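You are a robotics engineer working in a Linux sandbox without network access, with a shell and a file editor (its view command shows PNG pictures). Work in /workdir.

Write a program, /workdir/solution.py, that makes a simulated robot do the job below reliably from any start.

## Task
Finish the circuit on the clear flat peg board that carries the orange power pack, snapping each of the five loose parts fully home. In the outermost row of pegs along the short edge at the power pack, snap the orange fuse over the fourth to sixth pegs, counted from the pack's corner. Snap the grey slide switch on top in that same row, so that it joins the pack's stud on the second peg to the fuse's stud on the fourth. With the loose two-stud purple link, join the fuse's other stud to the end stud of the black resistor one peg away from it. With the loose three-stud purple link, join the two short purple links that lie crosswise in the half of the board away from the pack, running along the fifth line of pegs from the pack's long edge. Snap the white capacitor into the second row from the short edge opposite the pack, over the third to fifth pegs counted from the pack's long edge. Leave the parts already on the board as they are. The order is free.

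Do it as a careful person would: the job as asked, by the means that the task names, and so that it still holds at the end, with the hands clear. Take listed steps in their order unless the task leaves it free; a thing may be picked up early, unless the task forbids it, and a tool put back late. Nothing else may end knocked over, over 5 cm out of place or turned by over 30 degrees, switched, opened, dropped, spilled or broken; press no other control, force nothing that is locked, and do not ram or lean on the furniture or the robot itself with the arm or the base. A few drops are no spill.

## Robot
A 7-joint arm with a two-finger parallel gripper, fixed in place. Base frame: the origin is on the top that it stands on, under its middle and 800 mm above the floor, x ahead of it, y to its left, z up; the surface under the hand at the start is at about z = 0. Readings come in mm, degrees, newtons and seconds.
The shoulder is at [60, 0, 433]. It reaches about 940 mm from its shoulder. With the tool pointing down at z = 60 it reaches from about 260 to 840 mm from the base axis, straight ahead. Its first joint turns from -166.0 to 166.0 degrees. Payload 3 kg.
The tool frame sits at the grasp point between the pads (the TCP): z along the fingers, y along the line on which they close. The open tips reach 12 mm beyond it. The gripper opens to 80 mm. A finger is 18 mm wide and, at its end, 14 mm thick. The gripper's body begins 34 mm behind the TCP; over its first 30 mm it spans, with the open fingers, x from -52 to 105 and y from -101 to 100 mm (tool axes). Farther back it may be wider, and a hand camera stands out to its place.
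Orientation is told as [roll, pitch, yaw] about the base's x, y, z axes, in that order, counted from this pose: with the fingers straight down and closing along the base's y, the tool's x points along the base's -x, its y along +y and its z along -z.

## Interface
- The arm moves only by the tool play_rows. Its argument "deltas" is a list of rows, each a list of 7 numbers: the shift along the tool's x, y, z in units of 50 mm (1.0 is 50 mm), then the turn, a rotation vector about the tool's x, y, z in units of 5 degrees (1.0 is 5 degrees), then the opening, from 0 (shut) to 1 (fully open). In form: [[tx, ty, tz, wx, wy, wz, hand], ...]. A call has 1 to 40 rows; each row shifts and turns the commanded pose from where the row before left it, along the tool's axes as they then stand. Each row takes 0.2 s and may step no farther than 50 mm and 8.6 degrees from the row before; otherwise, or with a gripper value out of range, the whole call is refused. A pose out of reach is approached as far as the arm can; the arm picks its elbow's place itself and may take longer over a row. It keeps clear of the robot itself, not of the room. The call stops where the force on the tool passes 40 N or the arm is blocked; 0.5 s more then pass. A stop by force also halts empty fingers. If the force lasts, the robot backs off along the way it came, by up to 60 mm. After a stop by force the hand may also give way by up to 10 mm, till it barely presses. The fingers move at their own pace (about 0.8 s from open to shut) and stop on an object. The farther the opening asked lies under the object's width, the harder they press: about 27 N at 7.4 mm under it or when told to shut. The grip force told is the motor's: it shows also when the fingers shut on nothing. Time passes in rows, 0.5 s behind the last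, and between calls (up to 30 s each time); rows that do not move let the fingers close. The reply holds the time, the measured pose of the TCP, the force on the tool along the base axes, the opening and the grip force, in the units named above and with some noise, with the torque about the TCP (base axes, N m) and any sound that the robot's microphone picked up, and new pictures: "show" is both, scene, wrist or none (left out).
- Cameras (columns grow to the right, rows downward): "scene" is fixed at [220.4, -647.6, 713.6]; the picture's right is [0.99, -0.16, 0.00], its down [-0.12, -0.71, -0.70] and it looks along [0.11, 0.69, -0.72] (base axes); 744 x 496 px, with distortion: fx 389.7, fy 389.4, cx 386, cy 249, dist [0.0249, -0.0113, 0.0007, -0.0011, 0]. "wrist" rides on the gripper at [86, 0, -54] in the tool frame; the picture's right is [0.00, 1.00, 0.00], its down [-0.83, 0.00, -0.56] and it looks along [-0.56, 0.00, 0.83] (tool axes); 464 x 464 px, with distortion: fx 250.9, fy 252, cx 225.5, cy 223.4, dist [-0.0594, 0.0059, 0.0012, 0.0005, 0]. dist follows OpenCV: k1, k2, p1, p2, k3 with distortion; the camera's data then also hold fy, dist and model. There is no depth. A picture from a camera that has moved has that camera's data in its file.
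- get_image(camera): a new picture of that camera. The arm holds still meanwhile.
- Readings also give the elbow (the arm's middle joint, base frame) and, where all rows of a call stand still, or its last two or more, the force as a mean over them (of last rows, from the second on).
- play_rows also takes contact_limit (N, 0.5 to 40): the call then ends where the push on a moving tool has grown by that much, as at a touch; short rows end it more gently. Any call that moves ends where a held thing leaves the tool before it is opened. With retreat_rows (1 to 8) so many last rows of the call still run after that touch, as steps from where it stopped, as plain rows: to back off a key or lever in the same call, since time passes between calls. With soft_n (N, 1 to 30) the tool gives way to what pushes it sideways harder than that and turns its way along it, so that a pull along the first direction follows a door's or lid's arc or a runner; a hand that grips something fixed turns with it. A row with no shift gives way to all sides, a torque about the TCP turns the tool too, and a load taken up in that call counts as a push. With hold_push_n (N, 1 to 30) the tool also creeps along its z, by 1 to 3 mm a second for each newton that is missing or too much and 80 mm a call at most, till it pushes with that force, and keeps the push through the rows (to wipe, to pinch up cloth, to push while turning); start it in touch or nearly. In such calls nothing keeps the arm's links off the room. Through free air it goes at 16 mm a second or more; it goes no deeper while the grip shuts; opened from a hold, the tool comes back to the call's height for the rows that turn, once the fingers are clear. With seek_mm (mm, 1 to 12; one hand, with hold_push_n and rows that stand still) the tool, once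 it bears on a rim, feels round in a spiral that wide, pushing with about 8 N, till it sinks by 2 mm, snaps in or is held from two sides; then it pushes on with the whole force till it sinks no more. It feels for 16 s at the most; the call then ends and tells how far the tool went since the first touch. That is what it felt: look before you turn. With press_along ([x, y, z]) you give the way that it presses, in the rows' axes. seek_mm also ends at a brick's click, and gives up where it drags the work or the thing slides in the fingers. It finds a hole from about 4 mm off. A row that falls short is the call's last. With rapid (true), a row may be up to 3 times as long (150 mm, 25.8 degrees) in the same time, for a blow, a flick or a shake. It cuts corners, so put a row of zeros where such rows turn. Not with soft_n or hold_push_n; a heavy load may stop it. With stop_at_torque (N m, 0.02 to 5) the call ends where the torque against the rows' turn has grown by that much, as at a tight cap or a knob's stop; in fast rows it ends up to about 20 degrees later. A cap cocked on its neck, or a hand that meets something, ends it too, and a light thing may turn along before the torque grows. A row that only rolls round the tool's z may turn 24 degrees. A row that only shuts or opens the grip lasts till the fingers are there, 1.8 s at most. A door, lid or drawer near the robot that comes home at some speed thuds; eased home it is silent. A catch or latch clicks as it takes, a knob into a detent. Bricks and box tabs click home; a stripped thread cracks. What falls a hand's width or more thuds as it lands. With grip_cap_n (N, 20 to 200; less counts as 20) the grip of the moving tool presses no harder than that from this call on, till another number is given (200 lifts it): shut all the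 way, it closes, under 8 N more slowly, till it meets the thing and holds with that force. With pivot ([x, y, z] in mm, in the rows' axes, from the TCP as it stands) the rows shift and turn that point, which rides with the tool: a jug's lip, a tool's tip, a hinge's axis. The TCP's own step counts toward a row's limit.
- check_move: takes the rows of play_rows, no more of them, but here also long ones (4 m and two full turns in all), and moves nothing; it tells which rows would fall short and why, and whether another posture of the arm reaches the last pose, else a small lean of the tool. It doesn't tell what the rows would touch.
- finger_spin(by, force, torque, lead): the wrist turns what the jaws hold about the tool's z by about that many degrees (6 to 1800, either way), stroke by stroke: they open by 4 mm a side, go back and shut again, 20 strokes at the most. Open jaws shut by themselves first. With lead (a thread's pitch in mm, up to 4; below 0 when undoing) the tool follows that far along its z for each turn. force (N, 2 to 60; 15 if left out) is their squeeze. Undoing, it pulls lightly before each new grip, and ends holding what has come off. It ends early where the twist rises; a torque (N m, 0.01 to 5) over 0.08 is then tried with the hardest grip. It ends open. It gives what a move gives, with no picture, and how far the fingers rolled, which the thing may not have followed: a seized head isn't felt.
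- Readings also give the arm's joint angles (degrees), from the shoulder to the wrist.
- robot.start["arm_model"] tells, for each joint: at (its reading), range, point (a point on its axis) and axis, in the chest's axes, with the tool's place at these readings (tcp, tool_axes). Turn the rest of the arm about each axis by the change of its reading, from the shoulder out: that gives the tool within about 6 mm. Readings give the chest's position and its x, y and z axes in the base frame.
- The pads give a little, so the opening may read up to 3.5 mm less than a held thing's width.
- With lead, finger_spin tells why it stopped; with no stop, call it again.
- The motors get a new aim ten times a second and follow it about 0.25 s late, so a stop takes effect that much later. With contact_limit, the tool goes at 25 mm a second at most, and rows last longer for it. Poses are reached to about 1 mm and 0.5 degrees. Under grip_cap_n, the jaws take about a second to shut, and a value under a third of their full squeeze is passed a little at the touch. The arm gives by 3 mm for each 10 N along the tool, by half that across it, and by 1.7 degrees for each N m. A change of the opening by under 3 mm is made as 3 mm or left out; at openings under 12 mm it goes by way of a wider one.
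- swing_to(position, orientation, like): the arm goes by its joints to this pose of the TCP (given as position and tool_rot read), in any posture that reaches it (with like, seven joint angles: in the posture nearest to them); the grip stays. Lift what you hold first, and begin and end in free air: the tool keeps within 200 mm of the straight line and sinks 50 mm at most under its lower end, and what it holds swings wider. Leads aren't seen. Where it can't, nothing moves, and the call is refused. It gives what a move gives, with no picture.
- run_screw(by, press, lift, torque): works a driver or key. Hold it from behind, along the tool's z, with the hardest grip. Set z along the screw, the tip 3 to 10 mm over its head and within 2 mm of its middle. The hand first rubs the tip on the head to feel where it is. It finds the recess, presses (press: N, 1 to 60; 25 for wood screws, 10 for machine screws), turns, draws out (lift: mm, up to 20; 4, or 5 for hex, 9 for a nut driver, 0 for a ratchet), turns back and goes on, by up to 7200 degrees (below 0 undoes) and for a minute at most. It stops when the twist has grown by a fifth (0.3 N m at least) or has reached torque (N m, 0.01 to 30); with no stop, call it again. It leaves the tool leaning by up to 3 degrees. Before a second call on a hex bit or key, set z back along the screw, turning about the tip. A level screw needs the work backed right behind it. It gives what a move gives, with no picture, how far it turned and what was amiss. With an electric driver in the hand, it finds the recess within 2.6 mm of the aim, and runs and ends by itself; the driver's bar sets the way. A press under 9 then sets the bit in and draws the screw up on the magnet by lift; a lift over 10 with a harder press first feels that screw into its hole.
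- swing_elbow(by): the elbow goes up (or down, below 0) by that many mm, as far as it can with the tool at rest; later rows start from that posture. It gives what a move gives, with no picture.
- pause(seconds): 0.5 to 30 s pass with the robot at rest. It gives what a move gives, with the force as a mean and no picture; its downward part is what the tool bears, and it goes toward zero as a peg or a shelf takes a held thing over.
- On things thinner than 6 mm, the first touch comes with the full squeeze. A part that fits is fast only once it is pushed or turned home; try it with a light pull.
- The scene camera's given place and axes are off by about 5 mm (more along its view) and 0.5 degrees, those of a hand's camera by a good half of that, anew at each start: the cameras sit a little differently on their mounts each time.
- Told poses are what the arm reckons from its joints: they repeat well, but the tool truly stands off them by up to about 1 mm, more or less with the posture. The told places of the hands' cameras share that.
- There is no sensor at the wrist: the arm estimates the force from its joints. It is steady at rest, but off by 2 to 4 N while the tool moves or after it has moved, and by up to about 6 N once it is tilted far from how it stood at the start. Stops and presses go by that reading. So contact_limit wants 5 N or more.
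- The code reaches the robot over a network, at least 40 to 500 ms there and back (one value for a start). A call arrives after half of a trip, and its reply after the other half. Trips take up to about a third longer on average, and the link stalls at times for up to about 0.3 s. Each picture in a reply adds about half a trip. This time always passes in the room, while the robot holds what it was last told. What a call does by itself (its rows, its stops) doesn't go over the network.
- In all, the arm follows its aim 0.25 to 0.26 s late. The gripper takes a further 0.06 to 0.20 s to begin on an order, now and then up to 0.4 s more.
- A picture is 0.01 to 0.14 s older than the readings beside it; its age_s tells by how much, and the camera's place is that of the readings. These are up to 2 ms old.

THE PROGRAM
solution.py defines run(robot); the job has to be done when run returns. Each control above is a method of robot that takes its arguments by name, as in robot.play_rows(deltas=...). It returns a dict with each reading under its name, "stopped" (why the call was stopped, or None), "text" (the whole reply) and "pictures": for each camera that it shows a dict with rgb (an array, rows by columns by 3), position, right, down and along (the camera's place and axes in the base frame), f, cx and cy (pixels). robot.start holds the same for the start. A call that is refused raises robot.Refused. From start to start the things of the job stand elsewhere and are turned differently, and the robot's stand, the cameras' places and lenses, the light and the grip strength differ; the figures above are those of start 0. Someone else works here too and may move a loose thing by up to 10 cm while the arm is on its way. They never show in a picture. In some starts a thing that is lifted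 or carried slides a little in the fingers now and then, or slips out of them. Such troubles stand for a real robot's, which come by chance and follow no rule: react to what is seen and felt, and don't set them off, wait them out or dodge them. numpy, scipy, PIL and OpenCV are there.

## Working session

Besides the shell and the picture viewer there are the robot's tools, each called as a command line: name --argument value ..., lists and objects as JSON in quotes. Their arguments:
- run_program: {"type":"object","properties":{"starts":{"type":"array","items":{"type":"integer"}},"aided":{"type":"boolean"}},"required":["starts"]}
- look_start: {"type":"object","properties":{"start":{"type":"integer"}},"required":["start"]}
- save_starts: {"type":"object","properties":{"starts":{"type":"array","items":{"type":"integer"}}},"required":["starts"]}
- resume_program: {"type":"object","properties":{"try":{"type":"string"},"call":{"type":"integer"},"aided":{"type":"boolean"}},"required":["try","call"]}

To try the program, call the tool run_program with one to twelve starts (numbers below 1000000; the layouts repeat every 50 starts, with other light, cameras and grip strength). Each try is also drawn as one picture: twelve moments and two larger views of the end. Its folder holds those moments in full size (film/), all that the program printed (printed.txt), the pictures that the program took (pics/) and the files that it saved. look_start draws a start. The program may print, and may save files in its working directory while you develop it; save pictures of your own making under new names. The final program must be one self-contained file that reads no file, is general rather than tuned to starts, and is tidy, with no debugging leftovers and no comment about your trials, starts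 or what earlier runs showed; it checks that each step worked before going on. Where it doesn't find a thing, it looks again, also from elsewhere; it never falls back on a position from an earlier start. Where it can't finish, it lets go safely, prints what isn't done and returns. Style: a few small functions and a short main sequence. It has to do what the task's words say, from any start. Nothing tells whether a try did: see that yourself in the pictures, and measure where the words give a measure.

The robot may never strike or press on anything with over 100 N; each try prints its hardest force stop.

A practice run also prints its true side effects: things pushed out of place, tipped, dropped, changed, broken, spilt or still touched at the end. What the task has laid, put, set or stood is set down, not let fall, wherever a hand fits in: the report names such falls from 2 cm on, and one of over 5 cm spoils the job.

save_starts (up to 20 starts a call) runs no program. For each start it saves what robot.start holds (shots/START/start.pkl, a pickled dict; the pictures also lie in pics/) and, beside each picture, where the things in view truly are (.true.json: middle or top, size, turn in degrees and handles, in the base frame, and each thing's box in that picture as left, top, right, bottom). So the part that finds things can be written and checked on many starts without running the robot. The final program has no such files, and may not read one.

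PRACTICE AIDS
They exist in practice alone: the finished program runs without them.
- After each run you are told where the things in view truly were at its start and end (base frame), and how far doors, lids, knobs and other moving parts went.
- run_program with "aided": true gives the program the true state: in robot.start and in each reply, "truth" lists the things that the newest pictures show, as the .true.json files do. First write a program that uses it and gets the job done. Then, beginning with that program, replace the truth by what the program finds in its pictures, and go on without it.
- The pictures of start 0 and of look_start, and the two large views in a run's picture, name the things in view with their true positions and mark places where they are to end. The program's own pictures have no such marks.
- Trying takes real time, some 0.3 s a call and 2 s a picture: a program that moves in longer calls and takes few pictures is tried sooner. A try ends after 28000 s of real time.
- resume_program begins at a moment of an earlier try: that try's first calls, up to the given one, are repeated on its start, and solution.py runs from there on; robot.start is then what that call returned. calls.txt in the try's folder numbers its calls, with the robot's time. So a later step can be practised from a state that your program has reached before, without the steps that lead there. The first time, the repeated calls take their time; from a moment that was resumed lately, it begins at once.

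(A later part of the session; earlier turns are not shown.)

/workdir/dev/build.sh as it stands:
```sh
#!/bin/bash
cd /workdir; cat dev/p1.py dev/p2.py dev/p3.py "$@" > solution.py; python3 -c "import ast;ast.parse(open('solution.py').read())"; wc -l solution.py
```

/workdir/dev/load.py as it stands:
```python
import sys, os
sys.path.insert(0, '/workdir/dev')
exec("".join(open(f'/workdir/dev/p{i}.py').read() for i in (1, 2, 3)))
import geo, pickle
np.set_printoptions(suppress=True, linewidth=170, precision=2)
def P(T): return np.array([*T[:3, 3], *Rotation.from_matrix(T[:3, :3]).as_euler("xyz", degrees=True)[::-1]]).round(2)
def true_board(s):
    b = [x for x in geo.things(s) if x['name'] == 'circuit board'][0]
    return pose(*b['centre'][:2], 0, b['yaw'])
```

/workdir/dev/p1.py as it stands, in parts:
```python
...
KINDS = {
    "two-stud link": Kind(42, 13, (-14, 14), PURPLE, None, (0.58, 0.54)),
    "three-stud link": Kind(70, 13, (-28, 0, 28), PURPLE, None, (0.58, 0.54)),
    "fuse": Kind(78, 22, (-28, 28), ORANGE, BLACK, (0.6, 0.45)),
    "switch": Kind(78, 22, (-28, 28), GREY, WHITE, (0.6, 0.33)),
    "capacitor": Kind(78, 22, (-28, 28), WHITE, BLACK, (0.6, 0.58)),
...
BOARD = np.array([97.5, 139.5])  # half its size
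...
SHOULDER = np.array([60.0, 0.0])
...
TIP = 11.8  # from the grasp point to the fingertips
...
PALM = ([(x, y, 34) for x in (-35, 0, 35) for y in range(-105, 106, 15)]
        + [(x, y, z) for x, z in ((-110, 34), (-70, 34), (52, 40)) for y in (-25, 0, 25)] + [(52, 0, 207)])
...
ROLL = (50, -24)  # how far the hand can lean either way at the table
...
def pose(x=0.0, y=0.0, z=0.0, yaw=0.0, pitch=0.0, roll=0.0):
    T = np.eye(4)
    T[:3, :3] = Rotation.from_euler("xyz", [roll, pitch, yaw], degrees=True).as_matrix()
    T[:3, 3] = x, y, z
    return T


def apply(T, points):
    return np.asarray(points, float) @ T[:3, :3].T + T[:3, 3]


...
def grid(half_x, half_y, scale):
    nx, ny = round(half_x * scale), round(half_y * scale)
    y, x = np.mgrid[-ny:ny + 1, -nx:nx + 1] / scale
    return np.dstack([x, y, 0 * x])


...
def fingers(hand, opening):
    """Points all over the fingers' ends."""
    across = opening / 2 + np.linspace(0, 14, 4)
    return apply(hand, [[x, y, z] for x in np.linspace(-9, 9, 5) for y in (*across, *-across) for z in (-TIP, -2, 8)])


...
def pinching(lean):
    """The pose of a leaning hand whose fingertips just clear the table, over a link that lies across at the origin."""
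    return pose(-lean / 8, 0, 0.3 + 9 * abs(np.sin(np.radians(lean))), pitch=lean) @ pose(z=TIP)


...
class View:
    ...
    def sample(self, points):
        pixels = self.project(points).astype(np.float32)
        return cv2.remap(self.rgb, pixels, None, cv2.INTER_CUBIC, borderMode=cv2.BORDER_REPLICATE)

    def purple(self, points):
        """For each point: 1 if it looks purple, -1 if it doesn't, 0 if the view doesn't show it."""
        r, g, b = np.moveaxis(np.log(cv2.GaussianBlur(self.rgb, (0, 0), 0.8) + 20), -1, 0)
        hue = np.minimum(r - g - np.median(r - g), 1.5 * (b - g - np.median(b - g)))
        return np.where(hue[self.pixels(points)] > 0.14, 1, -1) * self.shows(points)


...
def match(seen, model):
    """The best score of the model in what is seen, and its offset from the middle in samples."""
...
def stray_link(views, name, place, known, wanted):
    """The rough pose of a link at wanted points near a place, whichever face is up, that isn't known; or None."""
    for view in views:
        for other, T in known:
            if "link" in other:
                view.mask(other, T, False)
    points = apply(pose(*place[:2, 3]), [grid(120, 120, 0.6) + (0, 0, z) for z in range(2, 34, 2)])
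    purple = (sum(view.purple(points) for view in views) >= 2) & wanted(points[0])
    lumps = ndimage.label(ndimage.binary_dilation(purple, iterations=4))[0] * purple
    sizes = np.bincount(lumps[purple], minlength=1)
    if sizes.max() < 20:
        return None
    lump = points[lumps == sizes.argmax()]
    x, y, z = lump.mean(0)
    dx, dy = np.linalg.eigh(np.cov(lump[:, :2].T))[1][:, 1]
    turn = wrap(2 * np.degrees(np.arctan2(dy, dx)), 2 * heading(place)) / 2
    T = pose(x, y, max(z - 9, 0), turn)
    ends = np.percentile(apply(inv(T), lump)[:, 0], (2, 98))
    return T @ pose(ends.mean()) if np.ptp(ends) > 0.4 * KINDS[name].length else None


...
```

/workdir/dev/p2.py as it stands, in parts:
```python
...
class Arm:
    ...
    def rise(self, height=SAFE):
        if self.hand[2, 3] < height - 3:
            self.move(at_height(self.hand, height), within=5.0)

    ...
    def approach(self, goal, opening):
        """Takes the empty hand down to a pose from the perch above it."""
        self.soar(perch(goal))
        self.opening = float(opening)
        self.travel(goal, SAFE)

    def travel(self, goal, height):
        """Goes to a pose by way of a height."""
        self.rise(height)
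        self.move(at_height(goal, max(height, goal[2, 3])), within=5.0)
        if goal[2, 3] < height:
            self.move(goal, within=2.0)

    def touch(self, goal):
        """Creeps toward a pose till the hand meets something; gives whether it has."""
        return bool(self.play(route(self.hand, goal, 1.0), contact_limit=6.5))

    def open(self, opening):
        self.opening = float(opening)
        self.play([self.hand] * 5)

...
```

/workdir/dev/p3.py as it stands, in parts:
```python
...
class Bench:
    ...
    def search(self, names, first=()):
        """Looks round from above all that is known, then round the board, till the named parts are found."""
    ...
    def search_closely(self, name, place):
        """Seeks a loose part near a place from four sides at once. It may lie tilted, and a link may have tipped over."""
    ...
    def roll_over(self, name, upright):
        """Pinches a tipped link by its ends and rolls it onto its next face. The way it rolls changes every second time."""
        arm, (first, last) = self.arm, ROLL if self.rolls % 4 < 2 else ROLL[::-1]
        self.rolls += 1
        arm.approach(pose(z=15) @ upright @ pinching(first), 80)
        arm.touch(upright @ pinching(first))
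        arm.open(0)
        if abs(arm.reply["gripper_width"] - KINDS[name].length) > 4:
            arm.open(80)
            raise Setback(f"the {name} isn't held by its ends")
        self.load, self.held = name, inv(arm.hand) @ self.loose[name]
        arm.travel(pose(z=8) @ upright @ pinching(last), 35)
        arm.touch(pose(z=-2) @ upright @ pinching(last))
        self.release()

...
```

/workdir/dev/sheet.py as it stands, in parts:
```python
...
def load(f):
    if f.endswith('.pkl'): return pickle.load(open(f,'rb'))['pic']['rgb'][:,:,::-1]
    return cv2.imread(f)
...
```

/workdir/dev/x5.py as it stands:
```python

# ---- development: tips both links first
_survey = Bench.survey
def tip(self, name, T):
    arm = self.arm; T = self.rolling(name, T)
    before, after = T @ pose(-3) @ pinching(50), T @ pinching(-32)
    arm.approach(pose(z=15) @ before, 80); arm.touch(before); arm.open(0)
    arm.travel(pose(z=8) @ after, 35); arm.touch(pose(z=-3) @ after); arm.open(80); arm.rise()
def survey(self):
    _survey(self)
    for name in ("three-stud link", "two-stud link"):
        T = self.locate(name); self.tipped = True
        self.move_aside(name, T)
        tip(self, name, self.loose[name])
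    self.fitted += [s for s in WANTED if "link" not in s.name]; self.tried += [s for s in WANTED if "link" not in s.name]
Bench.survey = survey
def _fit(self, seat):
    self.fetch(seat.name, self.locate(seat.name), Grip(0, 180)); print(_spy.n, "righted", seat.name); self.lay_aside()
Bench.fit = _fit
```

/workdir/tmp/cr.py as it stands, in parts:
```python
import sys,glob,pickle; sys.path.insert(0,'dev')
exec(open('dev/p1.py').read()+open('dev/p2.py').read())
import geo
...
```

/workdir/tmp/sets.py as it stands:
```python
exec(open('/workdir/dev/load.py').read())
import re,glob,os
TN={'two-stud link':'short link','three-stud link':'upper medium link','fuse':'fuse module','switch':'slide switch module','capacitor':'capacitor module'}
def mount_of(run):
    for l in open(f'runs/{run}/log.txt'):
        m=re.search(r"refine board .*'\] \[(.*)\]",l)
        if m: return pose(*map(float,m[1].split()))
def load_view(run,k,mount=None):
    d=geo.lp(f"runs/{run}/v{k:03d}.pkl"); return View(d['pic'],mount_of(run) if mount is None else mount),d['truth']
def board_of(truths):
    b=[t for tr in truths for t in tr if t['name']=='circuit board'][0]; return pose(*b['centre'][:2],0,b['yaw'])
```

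run_program --starts '[66]' --aided true

```text
start 66: the program ran to its end; ended at 2902 s after 1641 calls; force stops 1, the hardest at 40 N; side effects: none; picture: runs/042_start66/film.png
truly, at the start (base frame, mm): circuit board middle [619.0, 203.0, 4.0], turned -164.0 degrees; short link middle [558.0, 214.0, 17.0], turned -164.0 degrees; short link middle [569.0, 276.0, 17.0], turned -164.0 degrees; resistor module middle [546.0, 255.0, 10.0], turned -164.0 degrees; tapped resistor middle [573.0, 263.0, 10.0], turned -164.0 degrees; tapped resistor middle [569.0, 174.0, 10.0], turned -164.0 degrees; short link middle [609.0, 186.0, 10.0], turned -164.0 degrees; short link middle [638.0, 237.0, 17.0], turned -164.0 degrees; lower medium link middle [634.0, 251.0, 10.0], turned -164.0 degrees; jack plug middle [675.0, 299.0, 35.0], turned -164.0 degrees; short link middle [598.0, 124.0, 10.0], turned -164.0 degrees; short link middle [640.0, 282.0, 10.0], turned -164.0 degrees; tapped resistor middle [650.0, 197.0, 10.0], turned -164.0 degrees; lead middle [681.0, 334.0, 43.0]; power pack middle [659.0, 317.0, 16.0], turned -164.0 degrees; red led module middle [815.0, 182.0, 150.0], turned -90.0 degrees
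truly, at the end (base frame, mm): circuit board middle [619.0, 203.0, 4.0], turned -164.0 degrees; short link middle [295.0, 538.0, 5.0], turned 83.0 degrees; upper medium link middle [287.0, 502.0, 5.0], turned 83.0 degrees; slide switch module middle [400.0, 420.0, 5.0], turned -90.0 degrees; fuse module middle [480.0, 420.0, 5.0], turned -90.0 degrees; capacitor module middle [560.0, 420.0, 6.0], turned -90.0 degrees; short link middle [569.0, 276.0, 17.0], turned -164.0 degrees; resistor module middle [546.0, 255.0, 10.0], turned -164.0 degrees; tapped resistor middle [573.0, 263.0, 10.0], turned -164.0 degrees; short link middle [558.0, 214.0, 17.0], turned -164.0 degrees
truly, parts that move: main switch slides from 0 (shut) to 6 (open) mm: 0 at the start, 0 to 0 on the way, 0 at the end
2: the held thing left the tool; the commanded pose is now the measured one
two 2 [t0z5 t74z7 h15.1 > t90z7] [t90z7 t164z7 h14.9 > t155z5] [t155z6 t131z7 h14.9 > t155z5] [t155z6 t130z8 h15.0 > t155z5] [t155z6 t131z7 h15.1 > t155z5] [t156z6 t131z7 h14.8 > t155z5] [t156z6 t130z8 h14.9 > t155z5]
two 3.5 [t155z6 t131z6 h14.9 > t155z5] [t156z6 t130z6 h16.1 > t155z5] [t157z6 t129z7 h15.6 > t155z5] [t155z5 t131z6 h15.9 > t155z5] [t155z6 t131z7 h15.0 > t155z5] [t155z6 t130z6 h16.9 > t155z5] [t156z6 t131z6 h15.9 > t155z5]
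# 917 Setback: stopped in row 10: the held thing left the tool; the commanded pose is now the measured one
# 1020 Setback: stopped in row 2: the held thing left the tool; the commanded pose is now the measured one
two 2 [t1z5 t75z9 h19.1 > t90z7] [t90z7 t164z6 h14.8 > t155z5] [t155z6 t131z7 h15.3 > t155z5] [t156z6 t130z6 h15.2 > t155z5] [t155z6 t131z6 h15.3 > t155z5] [t155z6 t131z8 h14.8 > t155z5] [t155z6 t130z8 h14.9 > t155z5]
two 3.5 [t155z5 t131z6 h17.2 > t155z5] [t156z7 t130z6 h17.3 > t155z5] [t155z6 t131z7 h16.3 > t155z5] [t155z5 t155z5 h22.5 > t155z5] [t155z5 t131z7 h14.8 > t155z5] [t155z6 t131z6 h15.4 > t155z5] [t156z7 t130z7 h16.0 > t155z5]
two 5 [t155z5 t131z6 h18.2 > t155z5] [t155z6 t131z7 h16.4 > t155z5] [t155z6 t131z7 h17.4 > t155z5] [t155z6 t131z7 h16.7 > t155z5] [t155z5 t131z6 h17.6 > t155z5] [t156z6 t130z7 h18.6 > t155z5] [t155z6 t132z7 h16.4 > t155z5]
# 1376 Setback: stopped in row 16: the held thing left the tool; the commanded pose is now the measured one
two 2 [empty t155z5] [empty t155z5] [empty t155z5] [empty t155z5] [empty t155z5] [empty t155z5] [empty t155z5]
two 3.5 [empty t155z5] [empty t155z5] [empty t155z5] [empty t155z5] [empty t155z5] [empty t155z5] [empty t155z5]
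two 5 [empty t155z5] [empty t155z5] [empty t155z5] [empty t155z5] [empty t155z5] [empty t155z5] [empty t155z5]
# 1603 Setback: the three-stud link isn't in the fingers
spy)
         ~~~~^^^^^^
  File "solution.py", line 1107, in run
    if bench.persist(bench.survey):
       ~~~~~~~~~~~~~^^^^^^^^^^^^^^
  File "solution.py", line 1098, in persist
    step(*args)
    ~~~~^^^^^^^
  File "solution.py", line 1208, in survey
    arm.approach(pose(z=15) @ up @ pose(off) @ pinching(50), 80) if k == 0 and off == offs[0] else (arm.open(80), arm.travel(pose(z=15) @ up @ pose(off) @ pinching(50), 50))
                 ~~~~~~~~~~~^~~~
ValueError: matmul: Input operand 1 does not have enough dimensions (has 0, gufunc core with signature (n?,k),(k,m?)->(n?,m?) requires 1)
```

```bash
cd /workdir; python3 - <<'E'
def sub(f,a,b):
    s=open(f).read(); assert s.count(a)==1,(a,s.count(a)); open(f,'w').write(s.replace(a,b))
sub('dev/p1.py','''    """The pose of a leaning hand whose fingertips just clear the table, over a link that lies across at the origin."""
    return pose(-lean / 8, 0, 0.3 + 9 * abs(np.sin(np.radians(lean))), pitch=lean) @ pose(z=TIP)
''','''    """The pose of a leaning hand whose fingertips just clear the table, at a link that lies across at the origin."""
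    return pose(z=6, pitch=lean) @ pose(-3, 0, TIP - 1.7)
''')
sub('dev/x5.py',"before, after = T @ pose(-3) @ pinching(50), T @ pinching(-32)\n    arm.approach(pose(z=15) @ before, 80); arm.touch(before); arm.open(0)\n    arm.travel(pose(z=8) @ after, 35); arm.touch(pose(z=-3) @ after); arm.open(80); arm.rise()",
"before, after = T @ pose(-7) @ pinching(50), T @ pinching(-24)\n    arm.approach(pose(z=15) @ before, 80); arm.touch(before); arm.open(0)\n    arm.travel(pose(z=8) @ after, 35); arm.open(80); arm.rise()")
E
python3 - <<'E'
exec(open('/workdir/dev/load.py').read())
for l in ROLL: print(P(pinching(l)), fingers(pinching(l),80)[:,2].min(), apply(pinching(l),PALM)[:,2].min())
E
```

```text
[ 5.81  0.   14.79  0.   50.    0.  ] 0.31099440481901475 0.6674815324656969
[ -6.85   0.    14.01   0.   -24.     0.  ] -0.43386699490202396 0.3261140144732835
```

```bash
cd /workdir; python3 - <<'E'
def sub(f,a,b):
    s=open(f).read(); assert s.count(a)==1,(a,s.count(a)); open(f,'w').write(s.replace(a,b))
sub('dev/p1.py','pose(z=6, pitch=lean) @ pose(-3, 0, TIP - 1.7)','pose(z=6.6, pitch=lean) @ pose(-3, 0, TIP - 1.7)')
sub('dev/p3.py','arm.touch(upright @ pinching(first))','arm.touch(pose(z=-0.5) @ upright @ pinching(first))')
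E
cat > tmp/t6.py <<'E'
exec(open('/workdir/tmp/sets.py').read())
# stray_link errors on recorded four-view sets
import itertools
def sets(run):
    lines=open(f'runs/{run}/log.txt').read().split('\n'); ks=[]
    for l in lines:
        m=re.match(r'#(\d+) .*search_closely.* PIC',l)
        if m: ks.append(int(m[1]))
        if 'ON BOARD' in l:
            if 'TIPPED' in l: yield ('two-stud link' if 'two' in l else 'three-stud link'),ks[-4:],[float(v) for v in re.search(r'\[(.*?)\]',l)[1].split()]
            ks=[]
if __name__=='__main__':
  for run in ('040_start16','040_start63','039_start63','038_start63','038_start16'):
    for name,ks,est in sets(run):
        vs,trs=zip(*[load_view(run,k) for k in ks])
        c=[x for tr in trs for x in tr if x['name']==TN[name] and norm(np.array(x['centre'][:2])-est[:2])<30 and x.get('tilt',0)>45]
        if not c: continue
        c=c[0]; TT=pose(*c['centre'][:2],0,c['yaw']+90)
        if TT[:2,1]@(TT[:2,3]-SHOULDER)<0: TT=TT@pose(yaw=180)
        T=stray_link(list(vs),name,TT@pose(3,5,0,5),[],lambda p: norm(p[...,:2]-TT[:2,3],axis=-1)<60)
        print(run,ks[0],name[:3],c['tilt'],None if T is None else P(inv(TT)@T)[:4].round(1))
E
python3 tmp/t6.py
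```

```text
040_start16 95 two 155 [-1.4  1.1  3.4 -1.2]
040_start16 118 two 90 [ 0.1 -0.4  0.4  0.6]
040_start16 161 thr 155 [-0.2  0.2  4.2  0. ]
040_start16 178 thr 155 [0.2 0.1 3.7 0.8]
040_start16 197 thr 155 [-0.1  0.   3.8  0.2]
040_start16 220 thr 90 [17.3 -0.4  0.7  1.5]
040_start63 85 two 155 [-0.2 -0.9  4.   1.4]
040_start63 108 two 155 [ 0.1 -1.1  3.9 -0.8]
040_start63 131 two 155 [ 0.3 -1.9  3.3 -1.6]
040_start63 154 two 155 [-0.1  0.7  3.8  0.2]
040_start63 177 two 155 [-0.2 -0.5  3.4  1.6]
040_start63 200 two 155 [-0.4 -1.3  3.1  0. ]
040_start63 223 two 155 [-0.2 -0.6  3.2 -0.5]
040_start63 246 two 90 [ 0.3 -0.2  1.9 -0. ]
040_start63 268 two 90 [-1.4 -0.2  1.4  0.4]
040_start63 289 two 155 [-0.4 -1.   3.   1.5]
040_start63 311 two 155 [-0.2 -1.   3.6  2.9]
040_start63 332 two 155 [-0.4 -0.8  3.7 -0.1]
040_start63 353 two 90 [-0.2 -0.6  0.9 -1. ]
040_start63 402 thr 155 [-0.6  0.2  4.3 -0.2]
040_start63 425 thr 90 [-0.5 -0.5  0.   0.6]
039_start63 85 two 155 [0.6 1.2 2.4 0.8]
039_start63 108 two 90 [3.1 0.6 0.  0.6]
039_start63 213 thr 155 [ 0.4 -0.1  1.5 -0.2]
039_start63 236 thr 90 [-3.4 -0.7  1.  -0.6]
```

```bash
cd /workdir; sed -i 's/binary_dilation(purple, iterations=4)/binary_dilation(purple, iterations=8)/' dev/p1.py; python3 tmp/t6.py | grep " 90 "
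cat > tmp/t7.py <<'E'
exec(open('/workdir/tmp/sets.py').read())
ims=[]
for k in (220,222,224,226):
    v,tr=load_view('040_start16',k)
    pts=apply(pose(119,401,6,171),grid(50,25,6))
    im=v.sample(pts); m=(v.purple(pts)>0)
    ims.append(np.hstack([im,np.dstack([m*255]*3)]))
cv2.imwrite('tmp/a.png',np.vstack(ims).clip(0,255).astype(np.uint8)[...,::-1])
E
python3 tmp/t7.py
```

```text
040_start16 118 two 90 [ 0.1 -0.4  0.4  0.6]
040_start16 220 thr 90 [17.3 -0.4  0.7  1.5]
040_start63 246 two 90 [ 0.3 -0.2  1.9 -0. ]
040_start63 268 two 90 [-1.4 -0.2  1.4  0.4]
040_start63 353 two 90 [-0.2 -0.6  0.9 -1. ]
040_start63 425 thr 90 [-0.5 -0.5  0.   0.6]
039_start63 108 two 90 [3.1 0.6 0.  0.6]
039_start63 236 thr 90 [-3.4 -0.7  1.  -0.6]
```

View /workdir/tmp/a.png

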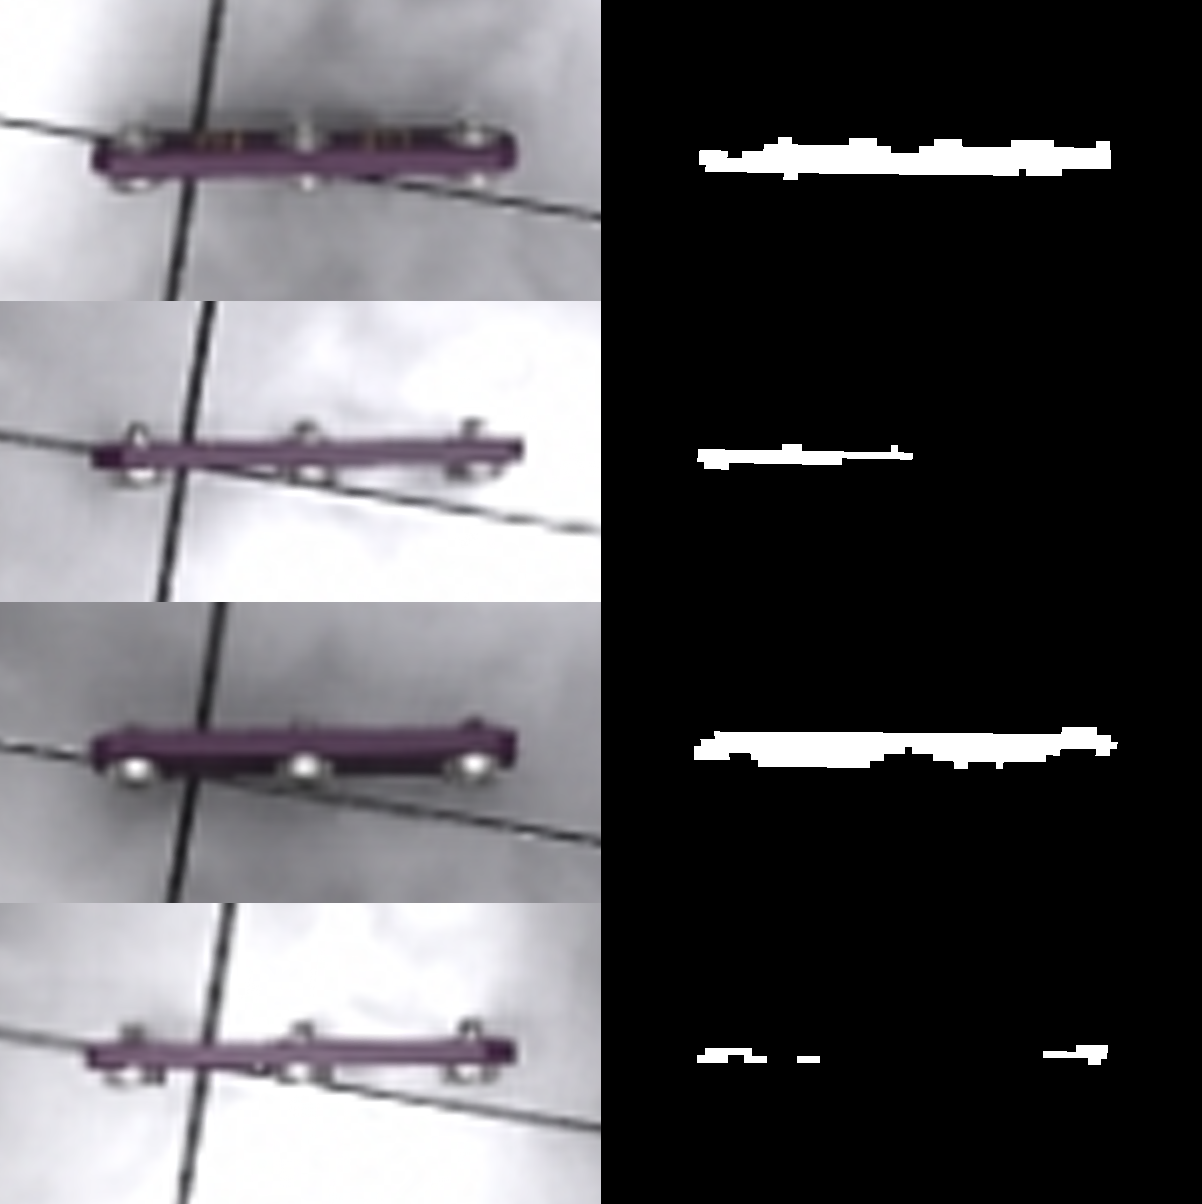

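```bash
cd /workdir; sed -i 's/binary_dilation(purple, iterations=8)/binary_dilation(purple, iterations=4)/' dev/p1.py; python3 - <<'E'
def sub(f,a,b):
    s=open(f).read(); assert s.count(a)==1,(a,s.count(a)); open(f,'w').write(s.replace(a,b))
sub('dev/p1.py','''    purple = (sum(view.purple(points) for view in views) >= 2) & wanted(points[0])
''','''    votes = sum(view.purple(points) for view in views)
    purple = (votes >= 2) & wanted(points[0])
''')
sub('dev/p1.py','''    ends = np.percentile(apply(inv(T), lump)[:, 0], (2, 98))
    return T @ pose(ends.mean()) if np.ptp(ends) > 0.4 * KINDS[name].length else None
''','''    along, across, up = apply(inv(T @ pose(z=9)), points[votes >= 0]).T
    ends = np.percentile(along[(abs(along) < 0.8 * KINDS[name].length) & (np.hypot(across, up) < 4)], (2, 98))
    return T @ pose(ends.mean()) if np.ptp(ends) > 0.6 * KINDS[name].length else None
''')
E
python3 tmp/t6.py
```

```text
040_start16 95 two 155 [-3.8  1.1  3.4 -1.2]
040_start16 118 two 90 [-0.3 -0.4  0.4  0.6]
040_start16 161 thr 155 [-0.8  0.2  4.2  0. ]
040_start16 178 thr 155 [2.6 0.2 3.7 0.8]
040_start16 197 thr 155 [-0.2  0.   3.8  0.2]
040_start16 220 thr 90 [-0.3 -0.8  0.7  1.5]
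040_start63 85 two 155 [ 3.2 -0.8  4.   1.4]
040_start63 108 two 155 None
040_start63 131 two 155 None
040_start63 154 two 155 None
040_start63 177 two 155 [-4.  -0.6  3.4  1.6]
040_start63 200 two 155 [ 2.7 -1.3  3.1  0. ]
040_start63 223 two 155 None
040_start63 246 two 90 [-0.7 -0.2  1.9 -0. ]
040_start63 268 two 90 [-1.3 -0.2  1.4  0.4]
040_start63 289 two 155 [-4.3 -1.1  3.   1.5]
040_start63 311 two 155 None
040_start63 332 two 155 None
040_start63 353 two 90 [ 0.1 -0.6  0.9 -1. ]
040_start63 402 thr 155 [-1.1  0.2  4.3 -0.2]
040_start63 425 thr 90 [-0.2 -0.5  0.   0.6]
039_start63 85 two 155 None
039_start63 108 two 90 [0.6 0.5 0.  0.6]
039_start63 213 thr 155 [ 1.2 -0.1  1.5 -0.2]
039_start63 236 thr 90 [ 0.1 -0.8  1.  -0.6]
```

```bash
cd /workdir; python3 - <<'E'
def sub(f,a,b):
    s=open(f).read(); assert s.count(a)==1,(a,s.count(a)); open(f,'w').write(s.replace(a,b))
sub('dev/p1.py','''    along, across, up = apply(inv(T @ pose(z=9)), points[votes >= 0]).T
    ends = np.percentile(along[(abs(along) < 0.8 * KINDS[name].length) & (np.hypot(across, up) < 4)], (2, 98))
''','''    along, across, _ = apply(inv(T), points[votes >= 0]).T
    ends = np.percentile(along[(abs(along) < 0.8 * KINDS[name].length) & (abs(across) < 4)], (2, 98))
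''')
E
python3 tmp/t6.py
```

```text
040_start16 95 two 155 [-1.9  1.1  3.4 -1.2]
040_start16 118 two 90 [-0.3 -0.4  0.4  0.6]
040_start16 161 thr 155 [-3.1  0.2  4.2  0. ]
040_start16 178 thr 155 [0.8 0.1 3.7 0.8]
040_start16 197 thr 155 [-0.1  0.   3.8  0.2]
040_start16 220 thr 90 [-0.9 -0.8  0.7  1.5]
040_start63 85 two 155 [-2.  -1.   4.   1.4]
040_start63 108 two 155 [ 1.8 -1.2  3.9 -0.8]
040_start63 131 two 155 [ 1.2 -1.9  3.3 -1.6]
040_start63 154 two 155 [-1.6  0.7  3.8  0.2]
040_start63 177 two 155 [ 0.3 -0.5  3.4  1.6]
040_start63 200 two 155 [ 1.3 -1.3  3.1  0. ]
040_start63 223 two 155 [-2.4 -0.6  3.2 -0.5]
040_start63 246 two 90 [-0.7 -0.2  1.9 -0. ]
040_start63 268 two 90 [-0.8 -0.2  1.4  0.4]
040_start63 289 two 155 [-0.4 -1.   3.   1.5]
040_start63 311 two 155 [ 1.7 -0.9  3.6  2.9]
040_start63 332 two 155 [-0.6 -0.8  3.7 -0.1]
040_start63 353 two 90 [ 0.3 -0.6  0.9 -1. ]
040_start63 402 thr 155 [-1.7  0.2  4.3 -0.2]
040_start63 425 thr 90 [-0.  -0.5  0.   0.6]
039_start63 85 two 155 None
039_start63 108 two 90 [-0.2  0.5  0.   0.6]
039_start63 213 thr 155 [ 0.4 -0.1  1.5 -0.2]
039_start63 236 thr 90 [-1.3 -0.7  1.  -0.6]
```

```bash
cd /workdir; sed -i 's/np.ptp(ends) > 0.6 \* KINDS/np.ptp(ends) > 0.4 * KINDS/' dev/p1.py; python3 tmp/t6.py | grep "039_start63 85"; dev/build.sh dev/dbg.py dev/x5.py
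```

```text
039_start63 85 two 155 [0.6 1.2 2.4 0.8]
1207 solution.py
```

run_program --starts '[59,63,10]' --aided true

```text
start 59: the program ran to its end; ended at 1346 s after 657 calls; force stops 5, the hardest at 40 N; side effects: link f tipped; link h tipped; pressed on parts board with the arm or base; picture: runs/043_start59/film.png
truly, at the start (base frame, mm): circuit board middle [474.0, -287.0, 4.0], turned -51.0 degrees; main switch middle [400.0, 173.0, 12.0], slid to 0.0 (shut 0.0, open 6.0); fuse module middle [480.0, 170.0, 5.0], turned -90.0 degrees; slide switch module middle [400.0, 170.0, 5.0], turned -90.0 degrees; capacitor module middle [560.0, 170.0, 6.0], turned -90.0 degrees; short link middle [270.0, 70.0, 5.0], turned -90.0 degrees; upper medium link middle [270.0, -50.0, 5.0], turned -90.0 degrees; medium link middle [781.0, 72.0, 43.0], turned -90.0 degrees; short link middle [803.0, -12.0, 110.0], turned -90.0 degrees; short link middle [803.0, -40.0, 110.0], turned -90.0 degrees; red led module middle [815.0, -68.0, 150.0], turned -90.0 degrees
truly, at the end (base frame, mm): circuit board middle [474.0, -287.0, 4.0], turned -51.0 degrees; short link middle [563.0, 10.0, 7.0], turned 1.0 degrees; upper medium link middle [611.0, 43.0, 7.0], turned 1.0 degrees; capacitor module middle [560.0, 170.0, 6.0], turned -90.0 degrees; fuse module middle [480.0, 170.0, 5.0], turned -90.0 degrees; short link middle [803.0, -12.0, 110.0], turned -90.0 degrees; short link middle [803.0, -40.0, 110.0], turned -90.0 degrees; medium link middle [781.0, 72.0, 43.0], turned -90.0 degrees; slide switch module middle [400.0, 170.0, 5.0], turned -90.0 degrees; red led module middle [815.0, -68.0, 150.0], turned -90.0 degrees; tapped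 resistor middle [467.0, -257.0, 10.0], turned -51.0 degrees; short link middle [555.0, -276.0, 10.0], turned -51.0 degrees; short link middle [494.0, -289.0, 10.0], turned -51.0 degrees; short link middle [435.0, -283.0, 17.0], turned -51.0 degrees; lower medium link middle [424.0, -292.0, 10.0], turned -51.0 degrees; tapped resistor middle [520.0, -322.0, 10.0], turned -51.0 degrees
truly, parts that move: main switch slides from 0 (shut) to 6 (open) mm: 0 at the start, 0 to 0 on the way, 0 at the end
# 69 Setback: stopped in row 12: the held thing left the tool; the commanded pose is now the measured one
# 119 Setback: stopped in row 2: the held thing left the tool; the commanded pose is now the measured one
# 345 Setback: stopped in row 3: the arm was blocked (hand on something outside); the commanded pose is now the measured one
# 359 Setback: stopped in row 3: the arm was blocked (hand on something outside); the commanded pose is now the measured one
# 378 Setback: the two-stud link isn't held by its ends
# 395 Setback: the two-stud link isn't held by its ends
# 411 Setback: stopped in row 3: the arm was blocked (hand on something outside); the commanded pose is now the measured one
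# 425 Setback: stopped in row 3: the arm was blocked (hand on something outside); the commanded pose is now the measured one
# 444 Setback: the two-stud link isn't held by its ends
# 461 Setback: the two-stud link isn't held by its ends
# 504 Setback: the three-stud link isn't held by its ends
# 521 Setback: the three-stud link isn't held by its ends
# 564 Setback: the three-stud link isn't held by its ends
# 581 Setback: the three-stud link isn't held by its ends
# 600 Setback: the three-stud link isn't held by its ends
# 617 Setback: the three-stud link isn't held by its ends
# 636 Setback: the three-stud link isn't held by its ends
# 653 Setback: the three-stud link isn't held by its ends
Snapped home: the fuse.
Snapped home: the switch.
Snapped home: the capacitor.
Not done: the two-stud link isn't snapped home.
Not done: the three-stud link isn't snapped home.

start 63: the program ran to its end; ended at 397 s after 186 calls; force stops 0; side effects: none; picture: runs/043_start63/film.png
truly, at the start (base frame, mm): circuit board middle [479.0, 560.0, 4.0], turned 33.0 degrees; main switch middle [127.0, 450.0, 12.0], slid to 0.0 (shut 0.0, open 6.0); slide switch module middle [130.0, 450.0, 5.0], turned 0.0 degrees; fuse module middle [130.0, 530.0, 5.0], turned 0.0 degrees; capacitor module middle [130.0, 610.0, 6.0], turned 0.0 degrees; short link middle [230.0, 320.0, 5.0], turned 0.0 degrees
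truly, at the end (base frame, mm): circuit board middle [479.0, 560.0, 4.0], turned 33.0 degrees; upper medium link middle [270.0, 453.0, 5.0], turned 64.0 degrees; short link middle [294.0, 500.0, 5.0], turned 61.0 degrees; main switch middle [127.0, 450.0, 12.0], slid to 0.0 (shut 0.0, open 6.0); slide switch module middle [130.0, 450.0, 5.0], turned 0.0 degrees; jack plug middle [453.0, 452.0, 35.0], turned 33.0 degrees; fuse module middle [130.0, 530.0, 5.0], turned 0.0 degrees; lead middle [457.0, 417.0, 43.0]; power pack middle [474.0, 440.0, 16.0], turned 33.0 degrees; tapped resistor middle [448.0, 557.0, 10.0], turned 33.0 degrees; short link middle [470.0, 521.0, 17.0], turned 33.0 degrees; short link middle [481.0, 478.0, 10.0], turned 33.0 degrees; capacitor module middle [130.0, 610.0, 6.0], turned 0.0 degrees; lower medium link middle [478.0, 510.0, 10.0], turned 33.0 degrees; short link middle [483.0, 579.0, 10.0], turned 33.0 degrees; tapped resistor middle [540.0, 516.0, 10.0], turned 33.0 degrees
truly, parts that move: main switch slides from 0 (shut) to 6 (open) mm: 0 at the start, 0 to 0 on the way, 0 at the end
134 righted two-stud link
177 righted three-stud link
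Snapped home: the fuse.
Snapped home: the switch.
Snapped home: the capacitor.
Not done: the two-stud link isn't snapped home.
Not done: the three-stud link isn't snapped home.

start 10: the program ran to its end; ended at 570 s after 293 calls; force stops 0; side effects: none; picture: runs/043_start10/film.png
truly, at the start (base frame, mm): circuit board middle [235.0, -529.0, 4.0], turned 148.0 degrees; main switch middle [441.0, -125.0, 12.0], slid to 0.0 (shut 0.0, open 6.0); slide switch module middle [438.0, -127.0, 5.0], turned -135.0 degrees; fuse module middle [495.0, -184.0, 5.0], turned -135.0 degrees; short link middle [276.0, -106.0, 5.0], turned -135.0 degrees; capacitor module middle [552.0, -240.0, 6.0], turned -135.0 degrees; upper medium link middle [191.0, -191.0, 5.0], turned -135.0 degrees; lead middle [374.0, -487.0, 43.0]; short link middle [256.0, -443.0, 17.0], turned 148.0 degrees; power pack middle [346.0, -482.0, 16.0], turned 148.0 degrees; jack plug middle [344.0, -506.0, 35.0], turned 148.0 degrees; resistor module middle [224.0, -440.0, 10.0], turned 148.0 degrees; tapped resistor middle [248.0, -455.0, 10.0], turned 148.0 degrees; short link middle [308.0, -492.0, 10.0], turned 148.0 degrees; medium link middle [639.0, -466.0, 43.0], turned -135.0 degrees; lower medium link middle [281.0, -508.0, 10.0], turned 148.0 degrees
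truly, at the end (base frame, mm): circuit board middle [235.0, -529.0, 4.0], turned 148.0 degrees; upper medium link middle [427.0, -327.0, 5.0], turned 137.0 degrees; lead middle [374.0, -487.0, 43.0]; capacitor module middle [552.0, -240.0, 6.0], turned -135.0 degrees; fuse module middle [495.0, -184.0, 5.0], turned -135.0 degrees; power pack middle [346.0, -482.0, 16.0], turned 148.0 degrees; jack plug middle [344.0, -506.0, 35.0], turned 148.0 degrees; main switch middle [441.0, -125.0, 12.0], slid to 0.0 (shut 0.0, open 6.0); short link middle [256.0, -443.0, 17.0], turned 148.0 degrees; short link middle [308.0, -492.0, 10.0], turned 148.0 degrees; slide switch module middle [438.0, -127.0, 5.0], turned -135.0 degrees; tapped resistor middle [248.0, -455.0, 10.0], turned 148.0 degrees; resistor module middle [224.0, -440.0, 10.0], turned 148.0 degrees; lower medium link middle [281.0, -508.0, 10.0], turned 148.0 degrees; short link middle [595.0, -540.0, 110.0], turned -135.0 degrees; medium link middle [639.0, -466.0, 43.0], turned -135.0 degrees
truly, parts that move: main switch slides from 0 (shut) to 6 (open) mm: 0 at the start, 0 to 0 on the way, 0 at the end
153 righted two-stud link
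# 178 Setback: the three-stud link isn't held by its ends
284 righted three-stud link
Snapped home: the fuse.
Snapped home: the switch.
Snapped home: the capacitor.
Not done: the two-stud link isn't snapped home.
Not done: the three-stud link isn't snapped home.
```

```bash
cd /workdir; python3 dev/L.py 043_start59 | cut -c1-150 | head -60; echo; python3 dev/L.py 043_start10 | cut -c1-130
```

```text
 DROP-TRUTH upper [562.0 -50.0 7.0] t90
#69 lay_aside/carry/travel/move t162.0 [501.7 72.5 45.5] [0.5 23.9 77.4] F [-0.5 -0.1 0.2] w 0.0 32.1 stopped in row 12: the held thing left the tool
!! SETBACK stopped in row 12: the held thing left the tool
 ON BOARD three-stud link [562.8 -51.1 2. 82.7 0. ] rel [-130. 217. 2. 134.] TIPPED
#119 tip/travel/rise/move t255.7 [561.9 -50.1 35.3] [-0.4 49.7 -6.1] F [0.4 -2.5 -2.2] w 10.6 0.0 stopped in row 2: the held thing left the tool
!! SETBACK stopped in row 2: the held thing left the tool
 DROP-TRUTH upper [564.0 -50.0 7.0] t90
 ON BOARD three-stud link [564.8 -51.3 1.6 83.6 0. ] rel [-129. 218. 2. 135.] TIPPED
 ON BOARD two-stud link [467.9 74.5 -0.1 65.1 -0.1] rel [-287. 222. -0. 117.] 
 DROP-TRUTH short [559.0 56.0 7.0] t90
 ON BOARD two-stud link [582.4 -68.3 -0.6 83.4 0.6] rel [-104. 222. -1. 135.] 
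#230 fetch/move_aside/draw_clear/drag t479.2 [588.2 -68.3 22.2] [-0.1 0.2 -6.4] F [0.9 -1.8 0.7] w 21.7 0.0 stopped in row 5: the force on the tool pa
 ON BOARD two-stud link [586.3 -39.7 -0.3 83.2 -0.2] rel [-124. 243. -0. 135.] 
#249 fetch/move_aside/draw_clear/drag t518.3 [596.1 -36.5 22.3] [-0.2 0.0 -6.9] F [-1.1 -1.0 -0.3] w 21.7 0.0 stopped in row 5: the force on the tool 
 ON BOARD two-stud link [583.9 -65.3 -0.4 82.9 -0.4] rel [-105. 225. -0. 134.] 
#268 fetch/move_aside/draw_clear/drag t557.3 [591.9 -62.4 22.2] [-0.1 0.4 -7.3] F [0.2 -0.9 -0.7] w 21.7 0.1 stopped in row 5: the force on the tool p
 ON BOARD two-stud link [585.8 -64.9 -0.6 83.4 -0.2] rel [-104. 226. -1. 135.] 
#287 fetch/move_aside/draw_clear/drag t596.1 [591.2 -63.9 22.4] [0.0 0.1 -6.6] F [0.0 -1.1 -0.4] w 21.7 0.1 stopped in row 5: the force on the tool pa
 ON BOARD two-stud link [589.5 -36.4 -0.2 83.4 -0.2] rel [-124. 247. -0. 135.] 
 DROP-TRUTH upper [599.0 -35.0 7.0] t90 short [559.0 56.0 7.0] t90
 ON BOARD two-stud link [599.3 -34.4 1.2 84.8 0. ] rel [-120. 256. 1. 136.] TIPPED
 DROP-TRUTH upper [610.0 45.0 7.0] t90 short [559.0 56.0 7.0] t90
 ON BOARD two-stud link [609.8 44.5 1. 91.9 0. ] rel [-175. 314. 1. 143.] TIPPED
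 ROLL two-stud link [609.8 44.5 0. 1.9]
#345 roll_over/approach/travel/move t715.2 [604.7 44.1 62.3] [-0.4 49.9 1.5] F [0.5 -3.5 -2.3] w 80.2 0.1 stopped in row 3: the arm was blocked (hand 
!! SETBACK stopped in row 3: the arm was blocked (hand on something outside)
 ON BOARD two-stud link [610.1 43.6 1.2 91.7 0. ] rel [-174. 314. 1. 143.] TIPPED
 ROLL two-stud link [610.1 43.6 0. 1.7]
#359 roll_over/approach/travel/move t745.0 [608.5 44.4 68.9] [0.0 50.1 1.9] F [0.5 -3.2 -2.7] w 80.2 0.1 stopped in row 3: the arm was blocked (hand o
!! SETBACK stopped in row 3: the arm was blocked (hand on something outside)
 ON BOARD two-stud link [610.1 42.8 1.4 91.6 0. ] rel [-173. 313. 1. 143.] TIPPED
 ROLL two-stud link [610.1 42.8 0. 1.6]
#377 fetch/roll_over/roll_over/open t779.4 [603.1 44.0 14.7] [-0.1 -24.0 1.7] F [0.6 0.6 -0.8] w 75.6 0.2 stopped in row 1: the force on the tool pass
!! SETBACK the two-stud link isnt held by its ends
 ON BOARD two-stud link [610.5 42.8 1.3 91.2 0. ] rel [-173. 314. 1. 143.] TIPPED
 ROLL two-stud link [610.5 42.8 0. 1.2]
!! SETBACK the two-stud link isnt held by its ends
 DROP-TRUTH upper [610.0 44.0 7.0] t90 short [559.0 56.0 7.0] t90
 ON BOARD two-stud link [610.8 42.8 1.3 91.8 0. ] rel [-173. 314. 1. 143.] TIPPED
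 ROLL two-stud link [610.8 42.8 0. 1.8]
#411 roll_over/approach/travel/move t847.7 [610.6 43.0 68.5] [0.1 49.8 1.7] F [0.5 -2.4 -0.5] w 80.2 0.0 stopped in row 3: the arm was blocked (hand o
!! SETBACK stopped in row 3: the arm was blocked (hand on something outside)
 ON BOARD two-stud link [610.8 42.8 1. 91.6 0. ] rel [-173. 314. 1. 143.] TIPPED
 ROLL two-stud link [610.8 42.8 0. 1.6]
#425 roll_over/approach/travel/move t877.7 [607.2 43.1 70.0] [-0.2 50.7 1.3] F [1.9 -2.8 -1.9] w 80.2 0.1 stopped in row 3: the arm was blocked (hand 
!! SETBACK stopped in row 3: the arm was blocked (hand on something outside)
 ON BOARD two-stud link [610.8 42.8 1.8 91.6 0. ] rel [-172. 314. 2. 143.] TIPPED
 ROLL two-stud link [610.8 42.8 0. 1.6]
!! SETBACK the two-stud link isnt held by its ends
 DROP-TRUTH upper [611.0 43.0 7.0] t90 short [559.0 56.0 7.0] t90
 ON BOARD two-stud link [611.4 42. 0.8 91.2 0. ] rel [-172. 314. 1. 143.] TIPPED
 ROLL two-stud link [611.4 42. 0. 1.2]
!! SETBACK the two-stud link isnt held by its ends
 ON BOARD three-stud link [560.6 51. 0.5 95.3 0. ] rel [-211. 279. 0. 147.] TIPPED
 DROP-TRUTH short [562.0 9.0 7.0] t90 upper [611.0 43.0 7.0] t90
 ON BOARD three-stud link [562.2 8.3 1.2 90.3 0. ] rel [-176. 254. 1. 142.] TIPPED
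 ROLL three-stud link [562.2 8.3 0. 0.3]
!! SETBACK the three-stud link isnt held by its ends
 DROP-TRUTH short [562.0 10.0 7.0] t90 upper [611.0 43.0 7.0] t90
 ON BOARD three-stud link [562.1 8.8 1. 89.9 0. ] rel [-177. 254. 1. 141.] TIPPED

 ON BOARD three-stud link [ 190.2 -190.8 -0.3 135. 0.1] rel [ 216. -263. -0. -13.] 
 DROP-TRUTH upper [422.0 -322.0 5.0] t155
 DROP-TRUTH short [544.0 -83.0 5.0] t155 upper [422.0 -322.0 5.0] t155
 ON BOARD two-stud link [543.5 -87.4 3.9 85.6 0. ] rel [ -28. -538. 4. -62.] TIPPED
 ROLL two-stud link [543.5 -87.4 0. -4.4]
 DROP-TRUTH short [546.0 -88.0 7.0] t90 upper [422.0 -322.0 5.0] t155
 ON BOARD two-stud link [545. -88.3 1.6 79.3 0. ] rel [ -30. -538. 2. -69.] TIPPED
 ROLL two-stud link [545. -88.3 0. -10.7]
 DROP-TRUTH upper [422.0 -322.0 5.0] t155
 ON BOARD three-stud link [ 422.2 -322.9 3.7 47.3 0. ] rel [ -50. -275. 4. -101.] TIPPED
 ROLL three-stud link [ 422.2 -322.9 0. -42.7]
#174 roll_over/approach/travel/move t343.4 [417.4 -318.5 35.9] [0.3 -23.9 -42.6] F [0.9 -1.0 0.3] w 80.1 0.2 out of reach approach
#176 fetch/roll_over/roll_over/touch t345.5 [417.2 -319.0 30.3] [-0.3 -24.0 -42.9] F [0.7 -1.9 0.8] w 80.1 0.0 out of reach approa
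!! SETBACK the three-stud link isnt held by its ends
 ON BOARD three-stud link [ 422.3 -322.1 3.8 46.6 0. ] rel [ -51. -276. 4. -101.] TIPPED
 DROP-TRUTH upper [432.0 -332.0 5.0] t155
 ON BOARD three-stud link [ 432.4 -332.1 4.2 47.5 0. ] rel [ -64. -272. 4. -100.] TIPPED
 ROLL three-stud link [ 432.4 -332.1 0. -42.5]
 DROP-TRUTH upper [427.0 -326.0 5.0] t155
 ON BOARD three-stud link [ 425.6 -326.8 3.9 47.3 0. ] rel [ -57. -273. 4. -101.] TIPPED
 ROLL three-stud link [ 425.6 -326.8 0. -42.7]
#241 fetch/roll_over/roll_over/touch t477.9 [420.1 -321.8 17.2] [0.2 -23.8 -42.6] F [1.1 -1.5 -0.1] w 69.4 22.6 out of reach appro
 DROP-TRUTH upper [428.0 -328.0 7.0] t90
 ON BOARD three-stud link [ 426.5 -328.1 1.2 46.8 0. ] rel [ -58. -273. 1. -101.] TIPPED
 ROLL three-stud link [ 426.5 -328.1 0. -43.2]
 ON BOARD three-stud link [ 425.8 -328.4 -0.5 46.7 -0.1] rel [ -57. -272. -1. -101.] 
```

```bash
cd /workdir; python3 dev/L.py 043_start59 340 346; python3 dev/L.py 043_start59 372 379
```

```text
 refine board [ 472.94 -288.01 0. -51.45 0. 0. ] [14/19] 
 refine board [ 472.94 -288.01 0. -51.45 0. 0. ] [0/0] 
 refine board [ 472.94 -288.01 0. -51.45 0. 0. ] [0/0] 
 refine board [ 472.94 -288.01 0. -51.45 0. 0. ] [0/0] 
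 ON BOARD two-stud link [609.8 44.5 1. 91.9 0. ] rel [-175. 314. 1. 143.] TIPPED
 ROLL two-stud link [609.8 44.5 0. 1.9]
#344 roll_over/approach/travel/move t712.9 [615.0 44.5 94.4] [0.1 49.6 1.9] F [0.5 -3.3 -1.7] w 80.2 0.0 
#345 roll_over/approach/travel/move t715.2 [604.7 44.1 62.3] [-0.4 49.9 1.5] F [0.5 -3.5 -2.3] w 80.2 0.1 stopped in row 3: the arm was blocked (hand on something outside
!! SETBACK stopped in row 3: the arm was blocked (hand on something outside)
 refine board [ 473.35 -288.03 0. -51.44 0. 0. ] [15/19] 
 refine board [ 473.35 -288.03 0. -51.44 0. 0. ] [0/0] 
 refine board [ 473.35 -288.03 0. -51.44 0. 0. ] [0/0] 
 refine board [ 473.35 -288.03 0. -51.44 0. 0. ] [0/0] 
 ON BOARD two-stud link [610.1 42.8 1.4 91.6 0. ] rel [-173. 313. 1. 143.] TIPPED
 ROLL two-stud link [610.1 42.8 0. 1.6]
#374 roll_over/approach/travel/move t773.2 [603.2 42.5 94.6] [0.1 -23.9 1.6] F [1.2 0.5 -0.7] w 80.2 0.0 
#375 roll_over/approach/travel/move t774.5 [603.3 42.6 29.6] [0.0 -24.3 1.6] F [0.7 -0.4 -1.0] w 80.2 0.0 
#376 fetch/roll_over/roll_over/touch t778.4 [603.7 42.6 14.6] [0.0 -24.4 1.6] F [1.3 -0.4 1.5] w 80.2 0.0 
#377 fetch/roll_over/roll_over/open t779.4 [603.1 44.0 14.7] [-0.1 -24.0 1.7] F [0.6 0.6 -0.8] w 75.6 0.2 stopped in row 1: the force on the tool passed its limit at 40 N
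#378 fetch/roll_over/roll_over/open t781.3 [603.7 43.4 14.6] [-0.1 -24.0 1.7] F [-0.1 0.3 -0.2] w 80.2 0.0 
!! SETBACK the two-stud link isnt held by its ends
```

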